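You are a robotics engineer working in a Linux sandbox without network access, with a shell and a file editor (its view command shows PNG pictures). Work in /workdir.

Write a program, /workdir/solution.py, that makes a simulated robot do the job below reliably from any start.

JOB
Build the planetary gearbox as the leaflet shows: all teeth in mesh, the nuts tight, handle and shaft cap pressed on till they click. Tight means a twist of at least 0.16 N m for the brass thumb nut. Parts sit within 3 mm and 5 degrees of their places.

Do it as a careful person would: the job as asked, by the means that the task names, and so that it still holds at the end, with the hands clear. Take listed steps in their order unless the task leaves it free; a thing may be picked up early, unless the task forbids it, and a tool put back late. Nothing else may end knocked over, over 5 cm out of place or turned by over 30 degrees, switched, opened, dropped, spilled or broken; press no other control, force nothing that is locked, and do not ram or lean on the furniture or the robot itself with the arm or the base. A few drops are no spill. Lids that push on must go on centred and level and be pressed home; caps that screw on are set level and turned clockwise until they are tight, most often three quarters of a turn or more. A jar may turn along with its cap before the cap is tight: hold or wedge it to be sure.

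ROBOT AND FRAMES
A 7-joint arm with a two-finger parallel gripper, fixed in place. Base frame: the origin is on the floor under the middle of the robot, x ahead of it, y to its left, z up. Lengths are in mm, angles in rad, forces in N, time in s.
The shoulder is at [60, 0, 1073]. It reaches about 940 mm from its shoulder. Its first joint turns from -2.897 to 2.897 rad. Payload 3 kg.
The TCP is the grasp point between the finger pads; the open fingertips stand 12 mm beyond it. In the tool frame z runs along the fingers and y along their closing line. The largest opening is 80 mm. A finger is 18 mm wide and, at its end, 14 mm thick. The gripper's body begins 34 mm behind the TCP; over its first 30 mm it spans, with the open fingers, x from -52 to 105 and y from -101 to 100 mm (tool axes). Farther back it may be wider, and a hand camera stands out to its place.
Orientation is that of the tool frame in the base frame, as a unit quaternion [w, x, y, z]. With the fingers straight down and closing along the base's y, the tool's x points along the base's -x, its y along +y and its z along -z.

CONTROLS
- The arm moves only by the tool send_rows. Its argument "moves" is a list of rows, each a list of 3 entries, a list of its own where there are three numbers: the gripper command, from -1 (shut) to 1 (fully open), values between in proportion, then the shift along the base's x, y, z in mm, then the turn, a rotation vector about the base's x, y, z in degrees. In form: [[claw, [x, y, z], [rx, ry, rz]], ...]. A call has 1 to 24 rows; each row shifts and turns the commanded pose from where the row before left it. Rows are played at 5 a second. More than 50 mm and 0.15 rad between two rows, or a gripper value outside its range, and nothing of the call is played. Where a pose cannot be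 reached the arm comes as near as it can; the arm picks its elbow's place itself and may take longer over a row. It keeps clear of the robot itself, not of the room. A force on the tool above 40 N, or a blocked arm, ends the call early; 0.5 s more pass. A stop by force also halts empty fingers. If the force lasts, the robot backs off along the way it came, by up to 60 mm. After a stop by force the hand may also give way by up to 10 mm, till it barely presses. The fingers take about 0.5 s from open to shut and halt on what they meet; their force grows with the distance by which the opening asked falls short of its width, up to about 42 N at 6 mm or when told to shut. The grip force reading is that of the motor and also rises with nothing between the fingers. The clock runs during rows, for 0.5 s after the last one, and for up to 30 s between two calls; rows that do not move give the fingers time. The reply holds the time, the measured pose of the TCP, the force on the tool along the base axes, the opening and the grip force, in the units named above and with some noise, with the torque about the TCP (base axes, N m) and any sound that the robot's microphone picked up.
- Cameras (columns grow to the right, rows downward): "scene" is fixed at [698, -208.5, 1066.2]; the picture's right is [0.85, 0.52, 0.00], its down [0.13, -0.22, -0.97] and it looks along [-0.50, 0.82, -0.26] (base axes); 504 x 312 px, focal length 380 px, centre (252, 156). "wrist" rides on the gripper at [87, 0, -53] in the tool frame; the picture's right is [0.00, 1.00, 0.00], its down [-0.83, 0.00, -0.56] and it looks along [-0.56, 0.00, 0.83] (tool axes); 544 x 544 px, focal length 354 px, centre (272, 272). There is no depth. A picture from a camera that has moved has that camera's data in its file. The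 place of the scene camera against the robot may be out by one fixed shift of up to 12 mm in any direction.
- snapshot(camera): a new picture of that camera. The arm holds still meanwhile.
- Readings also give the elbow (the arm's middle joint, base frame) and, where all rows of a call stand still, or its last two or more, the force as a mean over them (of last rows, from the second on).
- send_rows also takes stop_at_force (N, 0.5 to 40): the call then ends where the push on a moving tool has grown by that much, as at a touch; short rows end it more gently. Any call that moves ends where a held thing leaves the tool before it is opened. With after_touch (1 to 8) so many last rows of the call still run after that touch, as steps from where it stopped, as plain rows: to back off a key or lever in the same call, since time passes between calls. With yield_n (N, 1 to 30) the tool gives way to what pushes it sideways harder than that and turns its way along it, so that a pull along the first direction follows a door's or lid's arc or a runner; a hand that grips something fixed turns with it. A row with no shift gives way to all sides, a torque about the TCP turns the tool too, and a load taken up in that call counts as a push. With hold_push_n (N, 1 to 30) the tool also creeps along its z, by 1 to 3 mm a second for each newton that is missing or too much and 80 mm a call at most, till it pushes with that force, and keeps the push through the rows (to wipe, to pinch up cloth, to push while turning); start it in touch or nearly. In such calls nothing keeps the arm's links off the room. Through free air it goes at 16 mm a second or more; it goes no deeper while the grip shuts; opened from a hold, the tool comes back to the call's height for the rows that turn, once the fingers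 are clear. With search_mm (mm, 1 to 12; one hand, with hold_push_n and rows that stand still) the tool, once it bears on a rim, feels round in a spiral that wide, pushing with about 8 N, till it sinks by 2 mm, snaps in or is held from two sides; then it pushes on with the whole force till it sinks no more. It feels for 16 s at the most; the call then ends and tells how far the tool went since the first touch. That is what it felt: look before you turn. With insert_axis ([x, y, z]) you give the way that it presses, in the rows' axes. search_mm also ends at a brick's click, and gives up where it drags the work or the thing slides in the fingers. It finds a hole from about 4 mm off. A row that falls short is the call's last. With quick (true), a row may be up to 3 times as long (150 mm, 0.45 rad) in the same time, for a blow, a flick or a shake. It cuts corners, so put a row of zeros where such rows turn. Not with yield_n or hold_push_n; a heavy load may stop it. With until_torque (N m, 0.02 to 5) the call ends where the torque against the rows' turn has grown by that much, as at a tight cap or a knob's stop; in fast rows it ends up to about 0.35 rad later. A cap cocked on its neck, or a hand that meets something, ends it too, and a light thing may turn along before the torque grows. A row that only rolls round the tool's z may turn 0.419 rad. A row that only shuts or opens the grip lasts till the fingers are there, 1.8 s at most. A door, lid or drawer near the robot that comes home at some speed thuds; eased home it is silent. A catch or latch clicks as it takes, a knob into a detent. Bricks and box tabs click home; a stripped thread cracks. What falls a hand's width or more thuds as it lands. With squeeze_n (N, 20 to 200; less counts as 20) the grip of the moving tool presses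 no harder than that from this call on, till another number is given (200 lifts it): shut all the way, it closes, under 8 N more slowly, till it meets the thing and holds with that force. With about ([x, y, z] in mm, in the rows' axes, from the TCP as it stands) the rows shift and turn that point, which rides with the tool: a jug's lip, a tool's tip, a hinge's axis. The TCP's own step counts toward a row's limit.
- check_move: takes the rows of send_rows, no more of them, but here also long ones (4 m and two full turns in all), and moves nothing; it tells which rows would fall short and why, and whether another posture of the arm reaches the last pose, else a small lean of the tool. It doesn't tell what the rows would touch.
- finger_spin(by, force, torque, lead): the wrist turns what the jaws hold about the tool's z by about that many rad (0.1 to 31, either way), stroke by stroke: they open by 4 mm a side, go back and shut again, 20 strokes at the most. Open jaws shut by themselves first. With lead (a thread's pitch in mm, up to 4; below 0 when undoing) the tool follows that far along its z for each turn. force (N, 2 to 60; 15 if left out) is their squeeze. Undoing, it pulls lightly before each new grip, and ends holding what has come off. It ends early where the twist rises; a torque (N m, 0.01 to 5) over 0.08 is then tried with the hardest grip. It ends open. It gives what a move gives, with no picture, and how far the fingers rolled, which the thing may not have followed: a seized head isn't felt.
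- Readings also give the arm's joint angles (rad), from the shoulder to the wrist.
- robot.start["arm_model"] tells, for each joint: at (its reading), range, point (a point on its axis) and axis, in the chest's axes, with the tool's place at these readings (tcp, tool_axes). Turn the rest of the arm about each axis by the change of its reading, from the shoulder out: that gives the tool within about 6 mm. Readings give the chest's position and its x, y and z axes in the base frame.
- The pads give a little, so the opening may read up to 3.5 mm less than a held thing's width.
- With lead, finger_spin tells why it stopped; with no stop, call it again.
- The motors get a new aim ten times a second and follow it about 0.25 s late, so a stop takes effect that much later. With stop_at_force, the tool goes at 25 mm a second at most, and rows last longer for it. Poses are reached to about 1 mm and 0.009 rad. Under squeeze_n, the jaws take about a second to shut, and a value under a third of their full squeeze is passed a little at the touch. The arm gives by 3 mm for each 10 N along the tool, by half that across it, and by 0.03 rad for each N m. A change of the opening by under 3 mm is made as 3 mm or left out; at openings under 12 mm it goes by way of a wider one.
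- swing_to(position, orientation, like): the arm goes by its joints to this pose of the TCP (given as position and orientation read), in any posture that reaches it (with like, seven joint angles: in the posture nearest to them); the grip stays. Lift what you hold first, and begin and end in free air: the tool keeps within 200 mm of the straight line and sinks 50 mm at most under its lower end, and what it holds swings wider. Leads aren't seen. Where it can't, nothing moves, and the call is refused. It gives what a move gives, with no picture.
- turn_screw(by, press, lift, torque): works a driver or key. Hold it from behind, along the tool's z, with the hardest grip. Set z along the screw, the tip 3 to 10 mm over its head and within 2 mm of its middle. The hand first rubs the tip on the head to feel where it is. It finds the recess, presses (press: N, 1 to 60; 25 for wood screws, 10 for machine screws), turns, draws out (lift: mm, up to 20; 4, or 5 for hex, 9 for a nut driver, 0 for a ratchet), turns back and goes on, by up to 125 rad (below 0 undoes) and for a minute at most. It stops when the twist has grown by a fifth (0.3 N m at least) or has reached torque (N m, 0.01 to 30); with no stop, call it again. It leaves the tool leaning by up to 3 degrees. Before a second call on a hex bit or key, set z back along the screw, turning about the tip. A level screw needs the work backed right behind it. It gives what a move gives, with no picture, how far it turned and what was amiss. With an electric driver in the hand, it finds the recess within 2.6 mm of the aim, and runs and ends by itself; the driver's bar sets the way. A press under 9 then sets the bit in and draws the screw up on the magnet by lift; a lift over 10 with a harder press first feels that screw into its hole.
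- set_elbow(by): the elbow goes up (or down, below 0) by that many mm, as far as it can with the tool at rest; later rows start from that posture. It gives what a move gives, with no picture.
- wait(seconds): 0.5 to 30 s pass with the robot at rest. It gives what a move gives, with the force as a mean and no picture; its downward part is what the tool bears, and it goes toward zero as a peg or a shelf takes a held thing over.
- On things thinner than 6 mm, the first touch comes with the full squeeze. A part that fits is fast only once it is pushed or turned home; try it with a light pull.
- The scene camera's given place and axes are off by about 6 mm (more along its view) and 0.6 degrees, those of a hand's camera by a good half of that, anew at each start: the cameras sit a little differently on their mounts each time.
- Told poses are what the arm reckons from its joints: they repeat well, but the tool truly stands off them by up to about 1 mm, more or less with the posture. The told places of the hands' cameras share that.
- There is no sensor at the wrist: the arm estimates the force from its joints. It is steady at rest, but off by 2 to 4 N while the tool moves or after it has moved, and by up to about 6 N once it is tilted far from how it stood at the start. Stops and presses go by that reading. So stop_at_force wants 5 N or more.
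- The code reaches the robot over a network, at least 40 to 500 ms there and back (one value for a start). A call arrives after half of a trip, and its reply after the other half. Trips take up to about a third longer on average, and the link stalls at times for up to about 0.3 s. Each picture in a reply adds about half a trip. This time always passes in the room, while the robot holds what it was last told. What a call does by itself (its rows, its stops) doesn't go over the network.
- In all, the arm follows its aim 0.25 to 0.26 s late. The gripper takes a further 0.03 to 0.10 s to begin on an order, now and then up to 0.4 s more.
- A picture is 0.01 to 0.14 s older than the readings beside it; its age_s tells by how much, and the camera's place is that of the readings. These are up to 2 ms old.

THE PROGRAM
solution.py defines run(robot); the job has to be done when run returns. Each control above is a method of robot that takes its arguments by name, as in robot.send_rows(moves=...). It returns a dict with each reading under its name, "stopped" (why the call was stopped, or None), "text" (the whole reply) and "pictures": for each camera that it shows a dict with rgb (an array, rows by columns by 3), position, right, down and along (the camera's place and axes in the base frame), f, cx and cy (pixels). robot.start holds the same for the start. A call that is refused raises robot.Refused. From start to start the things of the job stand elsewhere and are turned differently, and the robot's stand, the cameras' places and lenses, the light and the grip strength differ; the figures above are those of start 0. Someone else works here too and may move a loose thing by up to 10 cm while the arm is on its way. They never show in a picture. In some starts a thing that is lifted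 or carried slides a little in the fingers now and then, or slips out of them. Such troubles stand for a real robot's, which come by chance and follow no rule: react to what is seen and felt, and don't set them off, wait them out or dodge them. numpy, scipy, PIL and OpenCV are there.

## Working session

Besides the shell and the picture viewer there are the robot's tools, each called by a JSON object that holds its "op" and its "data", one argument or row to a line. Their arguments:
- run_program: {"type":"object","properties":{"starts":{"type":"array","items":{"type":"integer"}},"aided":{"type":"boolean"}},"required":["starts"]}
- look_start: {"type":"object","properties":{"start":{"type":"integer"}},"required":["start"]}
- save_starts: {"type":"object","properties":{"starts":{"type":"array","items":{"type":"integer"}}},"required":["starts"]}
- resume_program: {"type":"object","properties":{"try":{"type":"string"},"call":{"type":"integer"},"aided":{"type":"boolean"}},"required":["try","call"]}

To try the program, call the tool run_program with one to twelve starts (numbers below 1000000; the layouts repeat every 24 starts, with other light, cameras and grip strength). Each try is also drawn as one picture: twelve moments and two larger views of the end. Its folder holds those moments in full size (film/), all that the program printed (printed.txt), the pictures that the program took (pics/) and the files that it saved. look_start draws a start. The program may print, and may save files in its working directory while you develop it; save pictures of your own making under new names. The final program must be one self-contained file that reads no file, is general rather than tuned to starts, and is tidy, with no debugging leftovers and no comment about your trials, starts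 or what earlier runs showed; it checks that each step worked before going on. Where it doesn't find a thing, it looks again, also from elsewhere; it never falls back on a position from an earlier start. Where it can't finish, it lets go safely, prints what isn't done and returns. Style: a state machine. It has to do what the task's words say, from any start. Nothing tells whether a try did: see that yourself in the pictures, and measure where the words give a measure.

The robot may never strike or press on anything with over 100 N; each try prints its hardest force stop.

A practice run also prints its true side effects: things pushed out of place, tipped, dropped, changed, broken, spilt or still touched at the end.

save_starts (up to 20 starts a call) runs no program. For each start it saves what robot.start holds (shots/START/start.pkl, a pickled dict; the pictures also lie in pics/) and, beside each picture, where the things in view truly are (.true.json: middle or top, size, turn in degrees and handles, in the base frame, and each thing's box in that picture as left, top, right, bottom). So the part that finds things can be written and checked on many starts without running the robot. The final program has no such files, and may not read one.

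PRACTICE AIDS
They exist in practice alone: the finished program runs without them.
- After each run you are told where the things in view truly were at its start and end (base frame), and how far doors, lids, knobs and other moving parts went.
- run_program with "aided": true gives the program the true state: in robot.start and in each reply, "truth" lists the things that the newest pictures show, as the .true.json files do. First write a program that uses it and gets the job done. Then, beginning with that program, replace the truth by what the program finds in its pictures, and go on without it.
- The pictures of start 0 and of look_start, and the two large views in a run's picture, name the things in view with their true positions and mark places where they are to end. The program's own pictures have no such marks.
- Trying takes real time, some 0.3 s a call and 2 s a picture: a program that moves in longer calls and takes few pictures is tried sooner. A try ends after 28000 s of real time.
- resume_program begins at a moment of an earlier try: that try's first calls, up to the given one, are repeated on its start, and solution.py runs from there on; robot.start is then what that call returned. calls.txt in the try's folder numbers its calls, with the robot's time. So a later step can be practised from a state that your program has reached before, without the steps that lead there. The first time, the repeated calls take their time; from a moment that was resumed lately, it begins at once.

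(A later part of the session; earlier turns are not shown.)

{"op": "run_program", "data": {
  "starts": [0]
}}

```text
start 0: the program ran to its end; ended at 303 s after 234 calls; force stops 0; side effects: none; picture: runs/003_start0/film.png
truly, at the start (base frame, mm): gearbox foot middle [340.0, 583.0, 783.0], turned -47.0 degrees; thrust collar middle [166.0, 706.0, 752.0], turned 135.0 degrees; planet carrier middle [249.0, 755.0, 760.0], turned -18.0 degrees; ring gear middle [111.0, 844.0, 755.0], turned -43.0 degrees; planet gear middle [-84.0, 781.0, 756.0], turned -99.0 degrees; planet gear middle [23.0, 661.0, 760.0], turned 8.0 degrees; planet bearing middle [76.0, 709.0, 755.0], turned -43.0 degrees; planet gear middle [74.0, 593.0, 760.0], turned 55.0 degrees; sun gear middle [497.0, 483.0, 773.0], turned -101.0 degrees; gearbox bridge middle [581.0, 397.0, 758.0], turned -45.0 degrees; spacer sleeve middle [374.0, 324.0, 755.0], turned -79.0 degrees; spacer sleeve middle [382.0, 375.0, 755.0], turned 143.0 degrees; spacer sleeve middle [473.0, 374.0, 755.0], turned -48.0 degrees; gearbox crank middle [509.0, 287.0, 760.0], turned -45.0 degrees; brass thumb nut middle [328.0, 392.0, 754.0], turned 154.0 degrees; brass thumb nut middle [467.0, 211.0, 754.0], turned 121.0 degrees
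truly, at the end (base frame, mm): gearbox foot middle [340.0, 583.0, 783.0], turned -47.0 degrees; thrust collar middle [166.0, 706.0, 752.0], turned 135.0 degrees; planet carrier middle [249.0, 755.0, 760.0], turned -18.0 degrees; ring gear middle [111.0, 844.0, 755.0], turned -43.0 degrees; planet gear middle [-84.0, 781.0, 756.0], turned -99.0 degrees; planet gear middle [23.0, 661.0, 760.0], turned 8.0 degrees; planet gear middle [74.0, 593.0, 760.0], turned 55.0 degrees; sun gear middle [497.0, 483.0, 773.0], turned -101.0 degrees; gearbox bridge middle [581.0, 397.0, 758.0], turned -45.0 degrees; spacer sleeve middle [374.0, 324.0, 755.0], turned -79.0 degrees; spacer sleeve middle [382.0, 375.0, 755.0], turned 143.0 degrees; spacer sleeve middle [473.0, 374.0, 755.0], turned -48.0 degrees; gearbox crank middle [509.0, 287.0, 760.0], turned -45.0 degrees; brass thumb nut middle [328.0, 392.0, 754.0], turned 154.0 degrees; brass thumb nut middle [467.0, 211.0, 754.0], turned 121.0 degrees; brass thumb nut middle [429.0, 303.0, 754.0], turned 110.0 degrees
.5   9.29] None 262.7 [-0.2, -0.8, 0.7] []
nut 55
go [462.3 257.1 880. ] err [-5.68 -8.53 -1.1 ] rot [-5.38 -6.4   9.4 ] None 264.1 [-1.1, -0.7, 0.5] []
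go [444.1 290.1 880. ] err [-5.2  -8.06 -1.1 ] rot [-3.68 -0.35 12.34] None 267.4 [-1.2, -1.4, -0.1] []
go [444.1 290.1 800.5] err [-5.3  -8.76 -1.08] rot [-3.57 -0.39 11.98] None 268.5 [0.1, -0.2, 1.7] []
go [444.1 290.1 880. ] err [-6.   -8.46 -0.6 ] rot [-3.47 -0.43 11.98] None 269.9 [-0.6, -0.9, -0.4] []
go [419.2 320.3 880. ] err [-5.44 -9.62 -0.8 ] rot [ 3.3  -0.73 12.45] None 274.9 [-0.7, -0.8, 1.0] []
go [419.2 320.3 800.5] err [-5.64 -9.92 -1.28] rot [ 3.3  -0.73 12.19] None 276.0 [0.9, -1.0, -0.1] []
go [419.2 320.3 880. ] err [-6.44 -9.22 -1.3 ] rot [ 3.2  -0.67 12.19] None 277.4 [-0.8, -1.1, -0.3] []
go [455.7 324.9 880. ] err [-6.02 -9.84 -1.  ] rot [ 3.17 -0.76 12.14] None 280.3 [-0.8, -1.0, 0.9] []
go [455.7 324.9 790.9] err [-6.32 -9.54 -0.77] rot [ 3.31 -0.69 12.38] None 281.4 [-0.3, -0.4, 0.6] []
go [455.7 324.9 880. ] err [-6.42 -9.24 -0.6 ] rot [ 3.5  -0.86 12.38] None 282.8 [-0.2, -0.3, -0.5] []
go [407.  284.9 880. ] err [-6.18 -9.72 -0.8 ] rot [-4.99 -7.08  9.4 ] None 285.3 [-0.7, -0.1, 1.3] []
go [407.  284.9 815.1] err [-5.48 -9.22 -0.55] rot [-4.86 -7.04  9.33] None 286.4 [0.2, 0.0, 0.7] []
go [407.  284.9 880. ] err [-6.68 -9.22 -0.9 ] rot [-5.03 -6.98  9.41] None 287.9 [0.2, -0.3, 0.3] []
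go [428.5 237.6 867.8] err [-5.57 -9.07 -0.69] rot [-0.62 -3.02 12.24] None 290.0 [1.4, -0.8, 1.6] []
go [422.4 422.4 867.8] err [-6.52 -8.32 -1.39] rot [-0.1  -3.65 12.28] None 292.2 [-2.1, -0.3, 1.3] []
go [300 520 920] err [-6.2 -8.8 -0.2] rot [ 0.81 -3.25 12.25] None 294.1 [-0.2, -1.0, 0.5] []
go [300. 520. 920.] err [-6.4 -9.2 -0.8] rot [ 0.87 -3.34 12.24] None 295.2 [-0.8, -1.4, 0.6] []
go [300. 520. 920.] err [-6.4 -9.2 -0.8] rot [ 0.87 -3.34 12.24] None 296.1 [-0.8, -1.4, 0.7] []
60.0 0.0
go [300. 520. 920.] err [-6.4 -9.2 -0.8] rot [ 0.87 -3.34 12.24] None 297.5 [-0.7, -1.3, 0.6] []
go [300. 520. 920.] err [-6.4 -9.2 -0.8] rot [ 0.87 -3.34 12.24] None 298.4 [-0.8, -1.3, 0.6] []
40.0 0.0
go [300. 520. 920.] err [-6.4 -9.2 -0.8] rot [ 0.87 -3.34 12.24] None 299.8 [-0.8, -1.4, 0.6] []
go [300. 520. 920.] err [-6.4 -9.2 -0.8] rot [ 0.87 -3.34 12.24] None 300.8 [-0.8, -1.3, 0.6] []
20.1 0.1
go [300. 520. 920.] err [-6.4 -9.2 -0.8] rot [ 0.87 -3.34 12.24] None 302.2 [-0.8, -1.4, 0.6] []
go [300. 520. 920.] err [-6.4 -9.2 -0.8] rot [ 0.87 -3.34 12.24] None 303.1 [-0.7, -1.3, 0.6] []
0.0 32.1
```

```bash
cd /workdir; d=$(ls -d runs/* | tail -1); echo $d; cut -c1-110 $d/printed.txt | head -42;  grep -n -v '^go' $d/printed.txt
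```

```text
runs/003_start0
go [300 520 920] err [-0.1  0.2 -1.1] rot [-0.04 -0.16  0.41] None 2.2 [0.2, -1.6, 0.9] []
go [316.5 606.5 895.2] err [ 0.01  0.09 -0.93] rot [ 0.17 -0.19 -0.03] None 5.7 [-0.1, -1.2, -0.4] []
go [306.8 583.  895.2] err [-0.25  0.1  -1.03] rot [ 0.23 -0.11  0.11] None 8.0 [0.6, 0.8, 0.3] []
go [316.5 559.5 895.2] err [ 0.11  0.31 -0.83] rot [ 0.26 -0.02  0.28] None 10.2 [-0.8, -0.8, 0.8] []
go [340.  549.8 895.2] err [-0.8   0.75 -0.63] rot [0.08 0.08 0.16] None 12.4 [-0.2, -1.0, 0.7] []
go [363.5 559.5 895.2] err [ 0.09  0.51 -0.53] rot [-0.11  0.04  0.08] None 14.7 [-0.5, -2.0, 0.2] []
go [373.2 583.  895.2] err [-0.65  0.3  -0.83] rot [0.   0.11 0.23] None 16.9 [-1.5, -1.1, 0.7] []
go [363.5 606.5 895.2] err [-0.61 -0.11 -0.93] rot [-0.21 -0.09  0.18] None 19.1 [0.3, -1.3, 0.1] []
go [341.8 584.8 869.6] err [-0.56  0.24 -0.63] rot [ 0.04 -0.11  0.03] None 20.3 [-0.7, -1.5, 1.5] []
go [342.2 581.8 869.6] err [-0.35  0.44 -1.13] rot [-0.08  0.14 -0.27] None 23.3 [0.3, -0.6, 1.6] []
go [339.4 580.6 869.6] err [-0.66  0.6  -1.03] rot [ 0.32 -0.04 -0.27] None 26.4 [0.7, -1.5, 0.7] []
go [337.5 583.  869.6] err [-0.71  0.1  -0.83] rot [ 0.23 -0.11 -0.46] None 29.4 [-0.2, 0.1, 0.9] []
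go [337.5 583.  929.6] err [-1.81 -0.6  -0.53] rot [ 0.11 -0.11 -0.23] None 30.8 [0.4, -1.3, 0.1] []
go [352.6 604.8 882.7] err [-0.67 -0.07 -0.73] rot [0.18 0.06 0.19] None 33.3 [-0.6, -1.8, 0.5] []
go [250 560 930] err [-1.  -0.2 -0.7] rot [ 0.31 -0.08  0.26] None 35.3 [-1.0, -0.9, -0.4] []
go [281.3 524.3 879.4] err [-0.97 -0.07 -0.94] rot [0.22 0.09 0.09] None 36.8 [0.1, -0.3, 0.8] []
go [354.4 501.2 879.4] err [-0.52  0.5  -0.14] rot [ 0.19 -0.02  0.3 ] None 39.2 [-1.5, 0.0, -0.1] []
go [250 560 900] err [-1.1 -0.3 -0.4] rot [ 0.06 -0.1  -0.1 ] None 41.4 [-0.2, -0.6, 1.5] []
go [250 560 900] err [-1.  -0.5 -0.7] rot [0.26 0.02 0.16] None 42.3 [0.0, -0.6, 1.4] []
go [250 560 900] err [-0.2  0.  -0.8] rot [ 0.23 -0.11  0.  ] None 45.1 [0.8, -1.4, 0.4] []
go [250 560 900] err [-0.3  0.2 -0.9] rot [ 0.1  -0.06  0.25] None 49.2 [-0.6, -1.6, 0.9] []
go [250 560 900] err [-0.6 -0.4 -1.2] rot [ 0.    0.   -0.25] None 51.8 [-0.6, -1.6, 0.2] []
go [250.3 560.  900. ] err [-0.8  0.  -1. ] rot [ 0.   0.  -0.1] None 53.0 [-0.4, -1.0, -0.1] []
go [250.6 560.  900. ] err [-1.1  0.  -1. ] rot [ 0.   0.  -0.1] None 54.0 [-0.5, -1.0, -0.1] []
go [250.9 560.  900. ] err [ 0.4 -0.4 -1. ] rot [ 0.   0.  -0.1] None 54.9 [0.0, -1.3, 0.6] []
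go [250.9 560.5 900. ] err [-0.6  0.1 -0.9] rot [ 0.   0.  -0.1] None 55.8 [-0.5, -1.0, -0.3] []
go [250.9 561.  900. ] err [-0.5 -0.4 -0.8] rot [ 0.   0.  -0.1] None 56.7 [-0.4, -1.0, -0.4] []
go [250.9 560.  900. ] err [-0.5  0.6 -0.8] rot [ 0.   0.  -0.1] None 57.6 [-0.4, -1.0, -0.4] []
go [249.9 560.  900. ] err [-0.1  0.  -0.9] rot [ 0.   0.  -0.1] None 58.5 [-1.6, -1.2, -0.1] []
go [249.9 560.  899.5] err [-0.2  0.  -0.5] rot [ 0.   0.  -0.1] None 59.4 [-1.6, -1.2, 0.0] []
go [249.9 560.  899. ] err [-0.3  0.  -1.1] rot [ 0.   0.  -0.1] None 60.3 [-1.5, -1.3, -0.1] []
go [249.9 560.  899. ] err [-0.2  0.  -1. ] rot [ 0.   0.  -0.1] None 61.2 [-1.5, -1.3, 0.0] []
go [249.9 560.  899. ] err [-0.3  0.  -1.1] rot [ 0.   0.  -0.1] None 62.1 [-1.5, -1.2, -0.1] []
go [249.9 560.  899. ] err [-0.2  0.  -1.1] rot [ 0.   0.  -0.1] None 63.0 [-1.5, -1.3, 0.0] []
go [249.9 560.  879. ] err [-0.   0.1 -1.3] rot [-0.1  -0.06 -0.1 ] None 63.9 [0.1, -1.0, 1.8] []
go [249.9 560.  879. ] err [-0.2  0.1 -1.1] rot [ 0.   0.  -0.1] None 64.8 [0.1, -1.0, 1.8] []
go [249.9 560.  899. ] err [-0.7  0.1 -1.1] rot [ 0.   0.  -0.1] None 65.9 [-0.4, -1.3, 0.1] []
go [249.9 560.  899. ] err [-0.6  0.1 -1. ] rot [ 0.   0.  -0.1] None 66.8 [-0.4, -1.4, -0.1] []
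collar 19
go [249.9 560.  880. ] err [-0.5  0.1 -1.2] rot [ 0.   0.  -0.1] None 67.7 [-0.5, -1.3, 1.6] []
go [183.1 706.4 880. ] err [-1.38  0.56 -1.3 ] rot [-0.23 -0.   -0.2 ] None 70.0 [-0.2, -1.3, -0.3] []
go [183.1 706.4 802.6] err [-0.28 -0.04 -0.82] rot [-0.11 -0.    0.03] None 71.2 [0.3, -1.1, 0.0] []
39:collar 19
52:carrier 23
65:planet 27
78:bearing 31
91:ring 35
104:sun 39
117:bridge 43
130:sleeve 47
143:crank 51
156:nut 55
175:60.0 0.0
178:40.0 0.0
181:20.1 0.1
184:0.0 32.1
```

```bash
cd /workdir; d=runs/003_start0; sed -n '52,104p' $d/printed.txt | cut -c1-100 | awk 'NR%3==1 || /^[a-z]+ [0-9]+$/' ; cat > dev/mont.py <<'EOF'
import pickle,cv2,numpy as np,sys
def load(d,i): return pickle.load(open(f'{d}/snap{i:03d}.pkl','rb'))['pictures']['wrist']
def mont(ims,n,name,scale=1):
    ims=[cv2.resize(i,None,fx=scale,fy=scale,interpolation=cv2.INTER_CUBIC) if scale!=1 else i for i in ims]
    while len(ims)%n: ims.append(np.zeros_like(ims[0]))
    cv2.imwrite(name,np.vstack([np.hstack(ims[i:i+n]) for i in range(0,len(ims),n)])[:,:,::-1])
EOF
python3 -c "
import sys; sys.path.insert(0,'dev')
from mont import *
d='runs/003_start0'
mont([load(d,i)['rgb'][::-1,::-1] for i in (2,3,9,10,12,13)],3,'pics/a.png')
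"
```

```text
carrier 23
go [241.4 749.5 828.8] err [-4.85 -5.92 -0.5 ] rot [-1.82 -4.51 11.53] None 94.1 [0.2, -0.4, 1.0] []
go [246.7 745.9 828.8] err [-4.13 -5.85 -0.4 ] rot [ 1.52 -4.94 11.11] None 98.5 [0.3, -1.8, 1.7] []
go [253.1 746.6 828.8] err [-4.48 -6.01 -0.6 ] rot [ 4.07 -2.68 11.2 ] None 102.9 [1.4, -0.2, 1.4] [
go [235.5 701.2 832.3] err [-4.33 -5.71 -0.4 ] rot [ 0.55 -8.12  9.03] None 107.6 [-1.3, 1.2, 1.8] [
planet 27
go [ 36.9 664.3 880. ] err [-5.01 -6.26 -0.5 ] rot [-1.51 -2.95 11.86] None 111.5 [-0.9, -1.7, -0.5]
go [  8.8 662.7 880. ] err [-3.91 -6.19 -1.  ] rot [ 2.31  2.05 12.18] None 119.0 [0.2, -1.6, 0.1] [
go [ 21.2 693.1 880. ] err [-4.6  -6.11 -0.4 ] rot [ 2.69  2.06 11.8 ] None 124.4 [0.8, -1.7, -0.3] 
go [ 25.1 623.6 880. ] err [-3.99 -6.18 -0.1 ] rot [ 2.99 -7.65  9.36] None 129.0 [-0.5, -0.2, 0.2] 
bearing 31
go [ 25.1 623.6 880. ] err [-4.19 -6.28 -1.  ] rot [ 2.76 -7.9   9.3 ] None 131.5 [-1.4, -0.5, -0.8]
go [ 95.7 712.  880. ] err [-3.45 -5.61 -0.7 ] rot [-1.84 -3.02 12.04] None 137.3 [0.3, -1.2, -0.7] 
go [ 56.5 712.9 880. ] err [-4.3  -6.79 -1.6 ] rot [ 2.38  1.96 11.75] None 144.8 [-0.1, -2.1, -0.4]
go [ 76.8 743.6 880. ] err [-4.28 -6.47 -0.7 ] rot [ 2.86  2.05 12.13] None 150.3 [-0.5, 0.5, -0.2] 
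ring 35
go [ 66.4 796.9 883.3] err [-4.65 -6.48 -0.94] rot [-1.02 -4.68 11.36] None 157.9 [0.7, -0.7, 0.6] [
go [107.1 779.2 883.3] err [-4.88 -6.41 -0.84] rot [ 2.32 -4.59 11.36] None 161.7 [-0.4, -0.6, 0.0] 
go [149.6 791.8 883.3] err [-4.55 -6.15 -0.74] rot [ 4.44 -1.89 11.46] None 165.8 [0.8, -0.5, -0.7] 
go [103.3 716.9 864.4] err [-4.62 -6.07 -0.76] rot [ 1.82 -7.96  9.4 ] None 170.3 [-0.1, -0.8, 0.8] 
sun 39
```

View /workdir/pics/a.png

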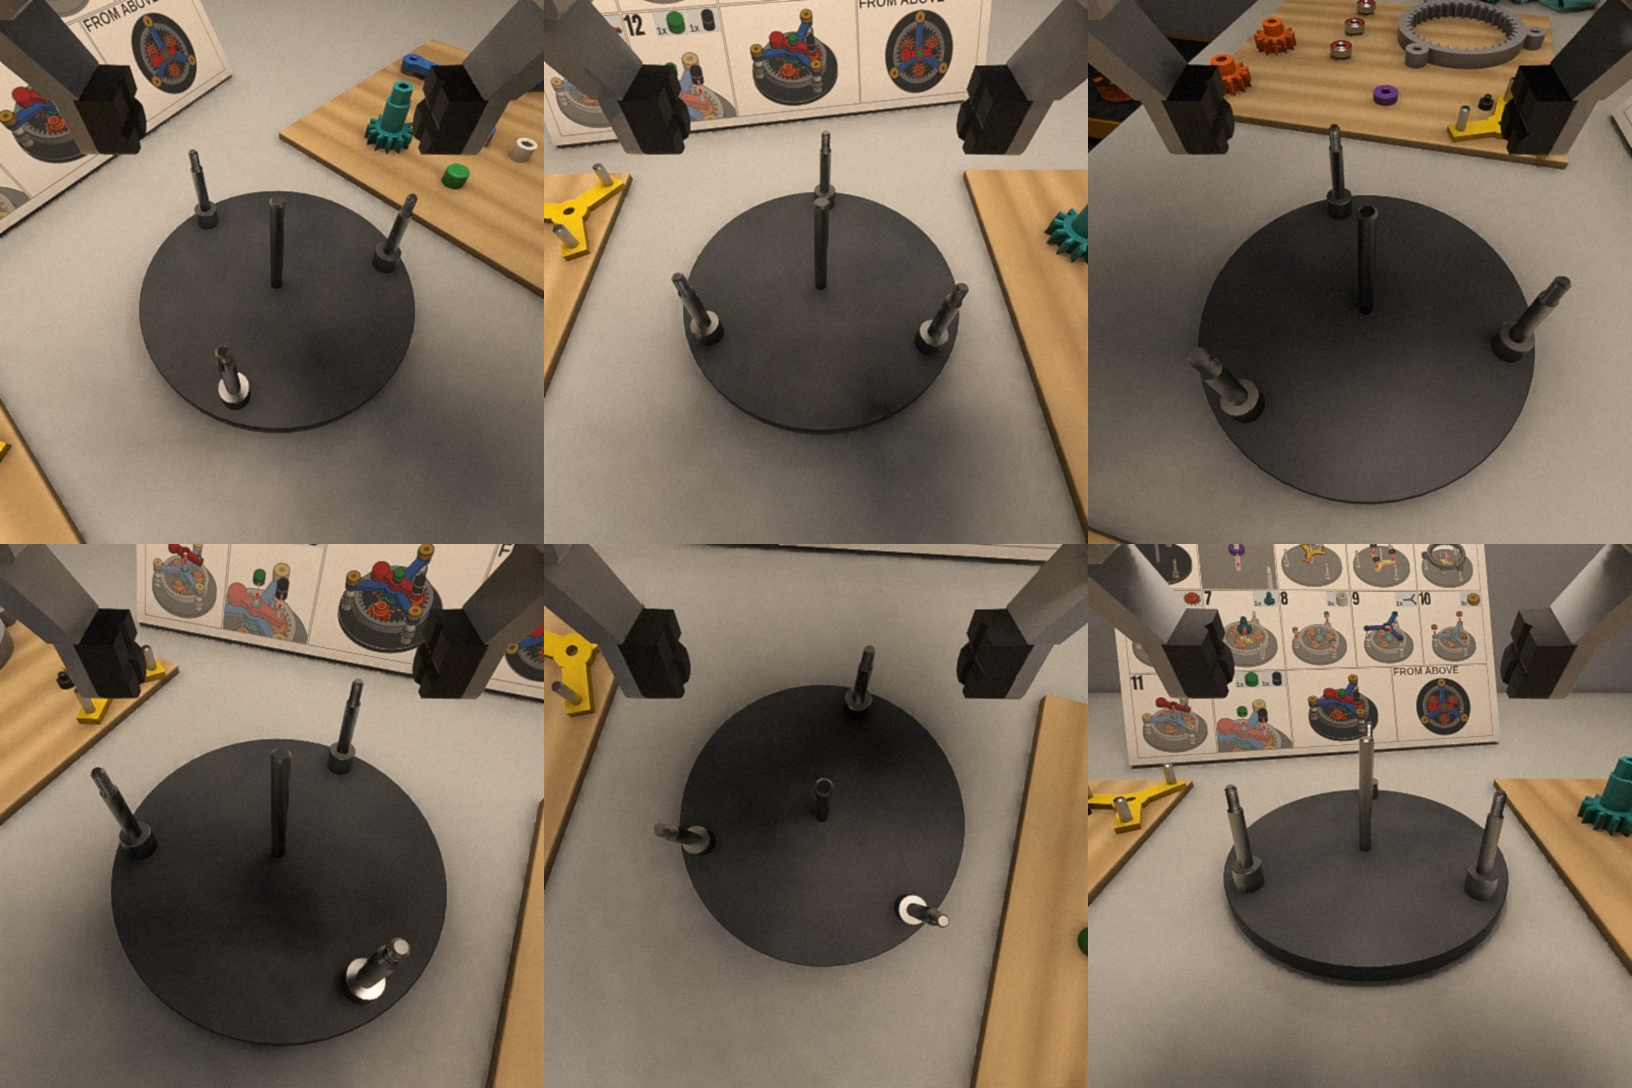

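```bash
cd /workdir; python3 -c "
import sys; sys.path.insert(0,'dev')
from mont import *
d='runs/003_start0'
def crop(i,c,h):
    p=load(d,i); v=np.array(c)-p['position']; u=p['cx']+p['f']*(v@p['right'])/(v@p['along']); w=p['cy']+p['f']*(v@p['down'])/(v@p['along'])
    im=cv2.getRectSubPix(p['rgb'],(2*h,2*h),(float(u),float(w)))[::-1,::-1]
    im=(255*(im/255.)**0.8).astype(np.uint8)
    return cv2.resize(im,(400,400),interpolation=cv2.INTER_CUBIC)
ims=[crop(i,(166,706,752),55) for i in (21,22)]+[crop(i,(76,709,755),55) for i in (33,34)]+[crop(i,(23,661,760),85) for i in (29,30)]+[crop(i,(497,483,773),100) for i in (41,42)]+[crop(i,(249,755,758),130) for i in (24,26)]+[crop(i,(509,287,758),140) for i in (53,54)]+[crop(i,(473,374,755),50) for i in (49,50)]+[crop(i,(429,303,755),55) for i in (57,58)]
mont(ims,4,'pics/a.png')
mont([load(d,i)['rgb'][::-1,::-1] for i in (36,38,45,46,59,64)],3,'pics/b.png')
"
```

```text
(no output)
```

View /workdir/pics/a.png

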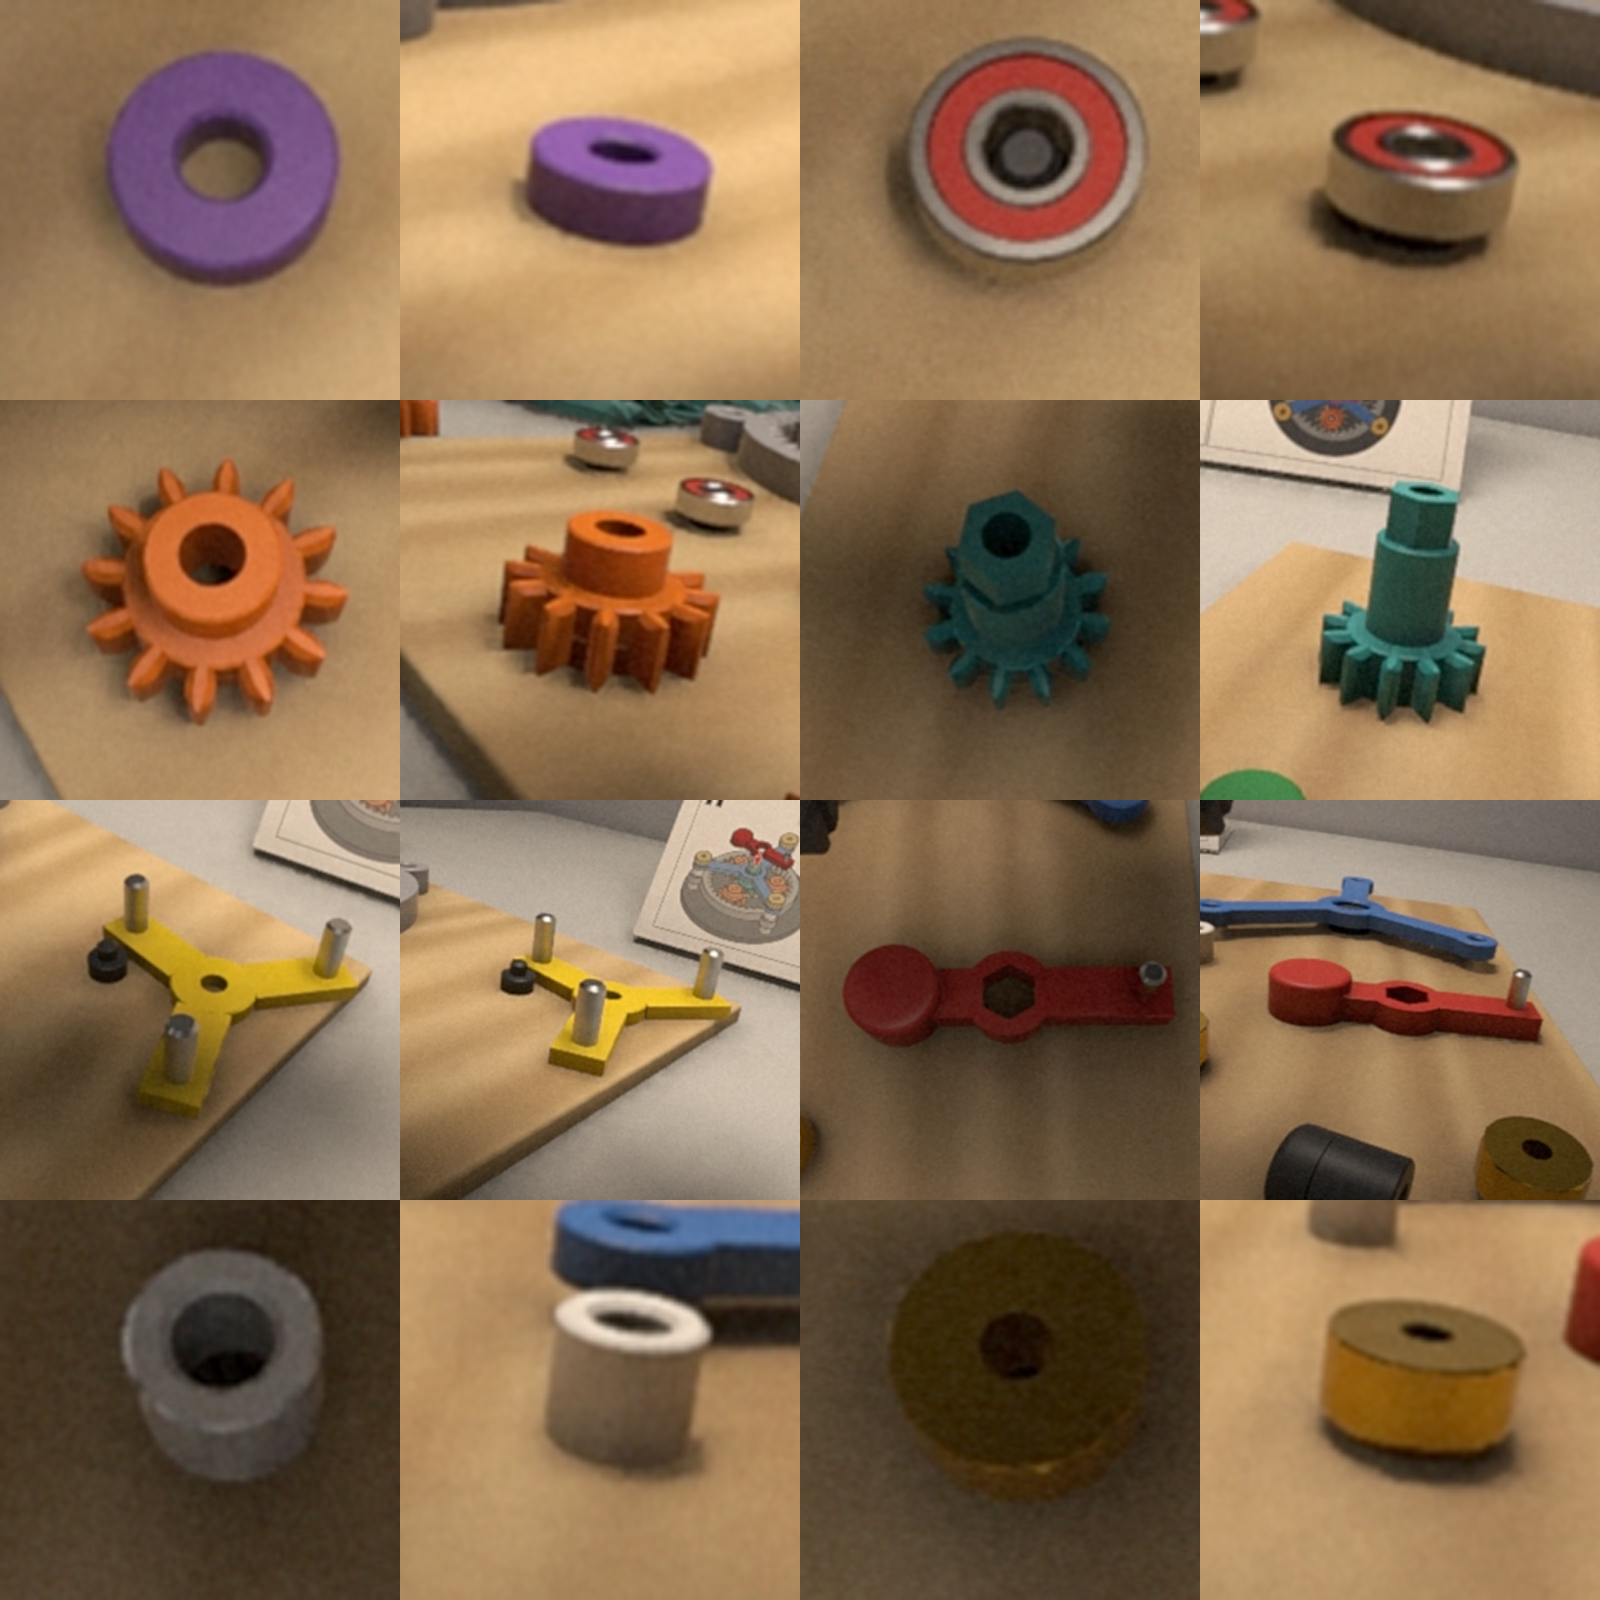

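View /workdir/pics/b.png

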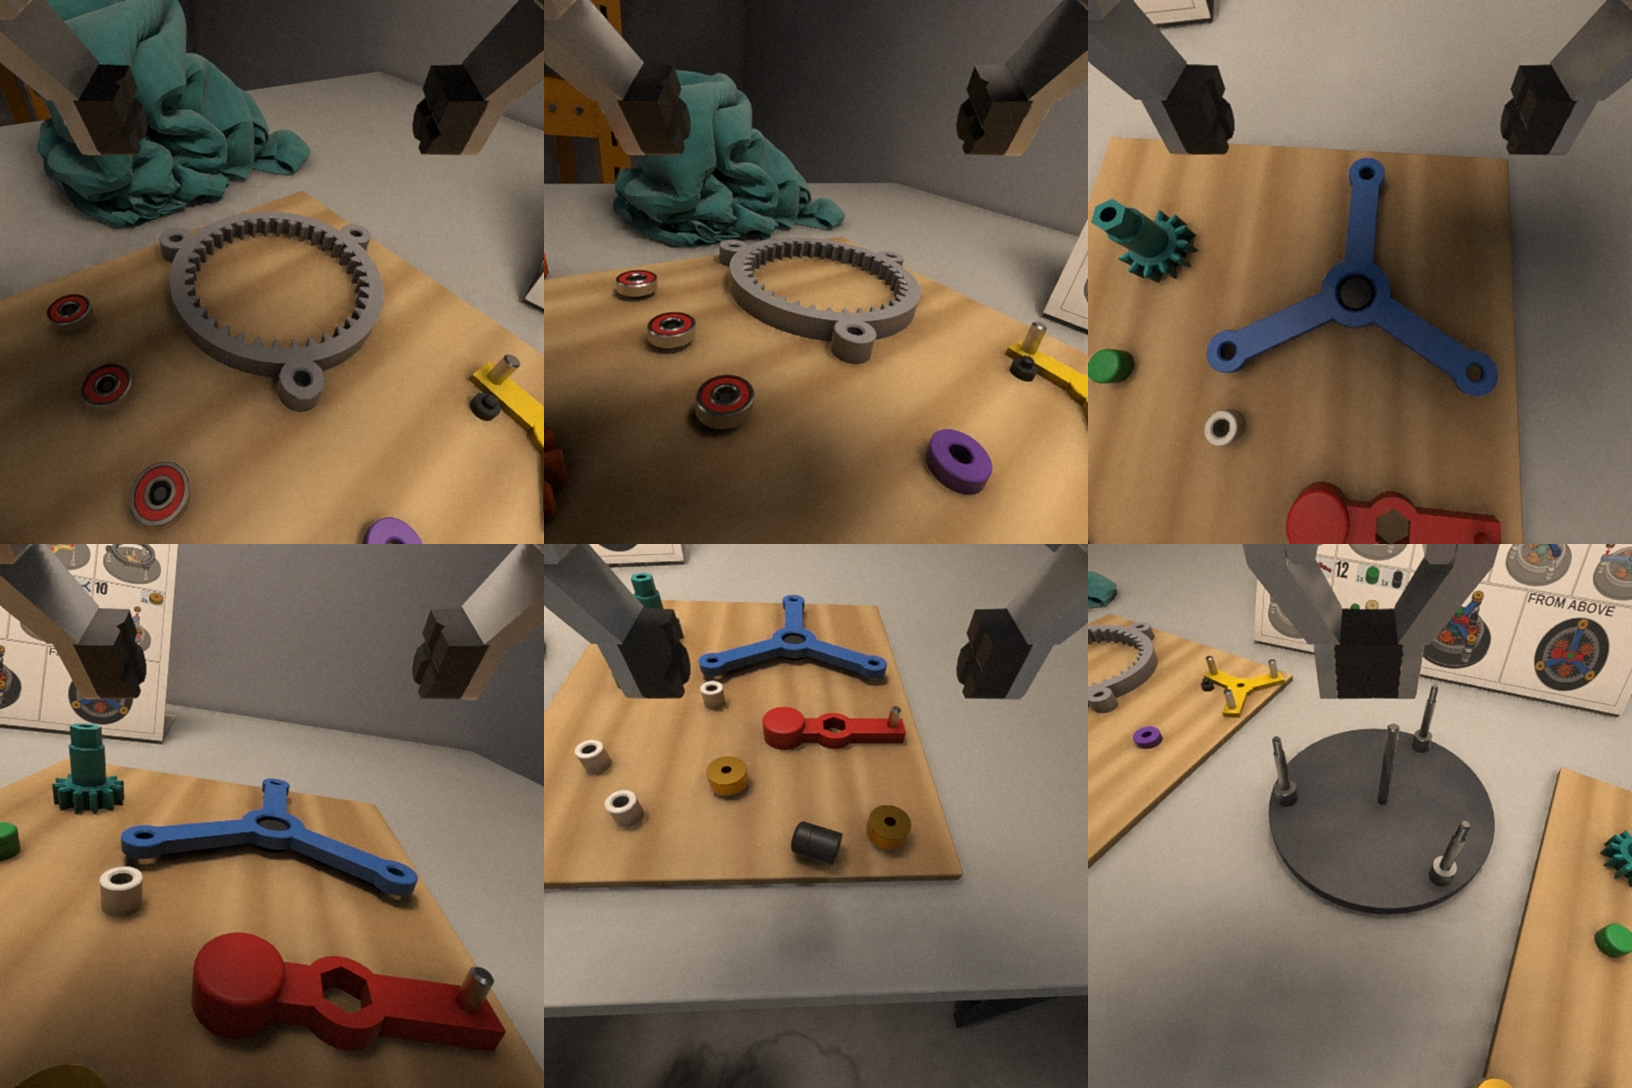

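```bash
cd /workdir; python3 -c "
import sys; sys.path.insert(0,'dev')
from mont import *
d='runs/003_start0'
def c(i,x0,x1):
    im=load(d,i)['rgb'][364:544,x0:x1]
    im=(255*(im/255.)**0.5).astype(np.uint8)
    return cv2.resize(im,None,fx=4,fy=4,interpolation=cv2.INTER_CUBIC)
mont([c(59,0,180),c(59,364,544),c(63,120,300),c(64,182,362)],2,'pics/a.png')
"
```

```text
(no output)
```

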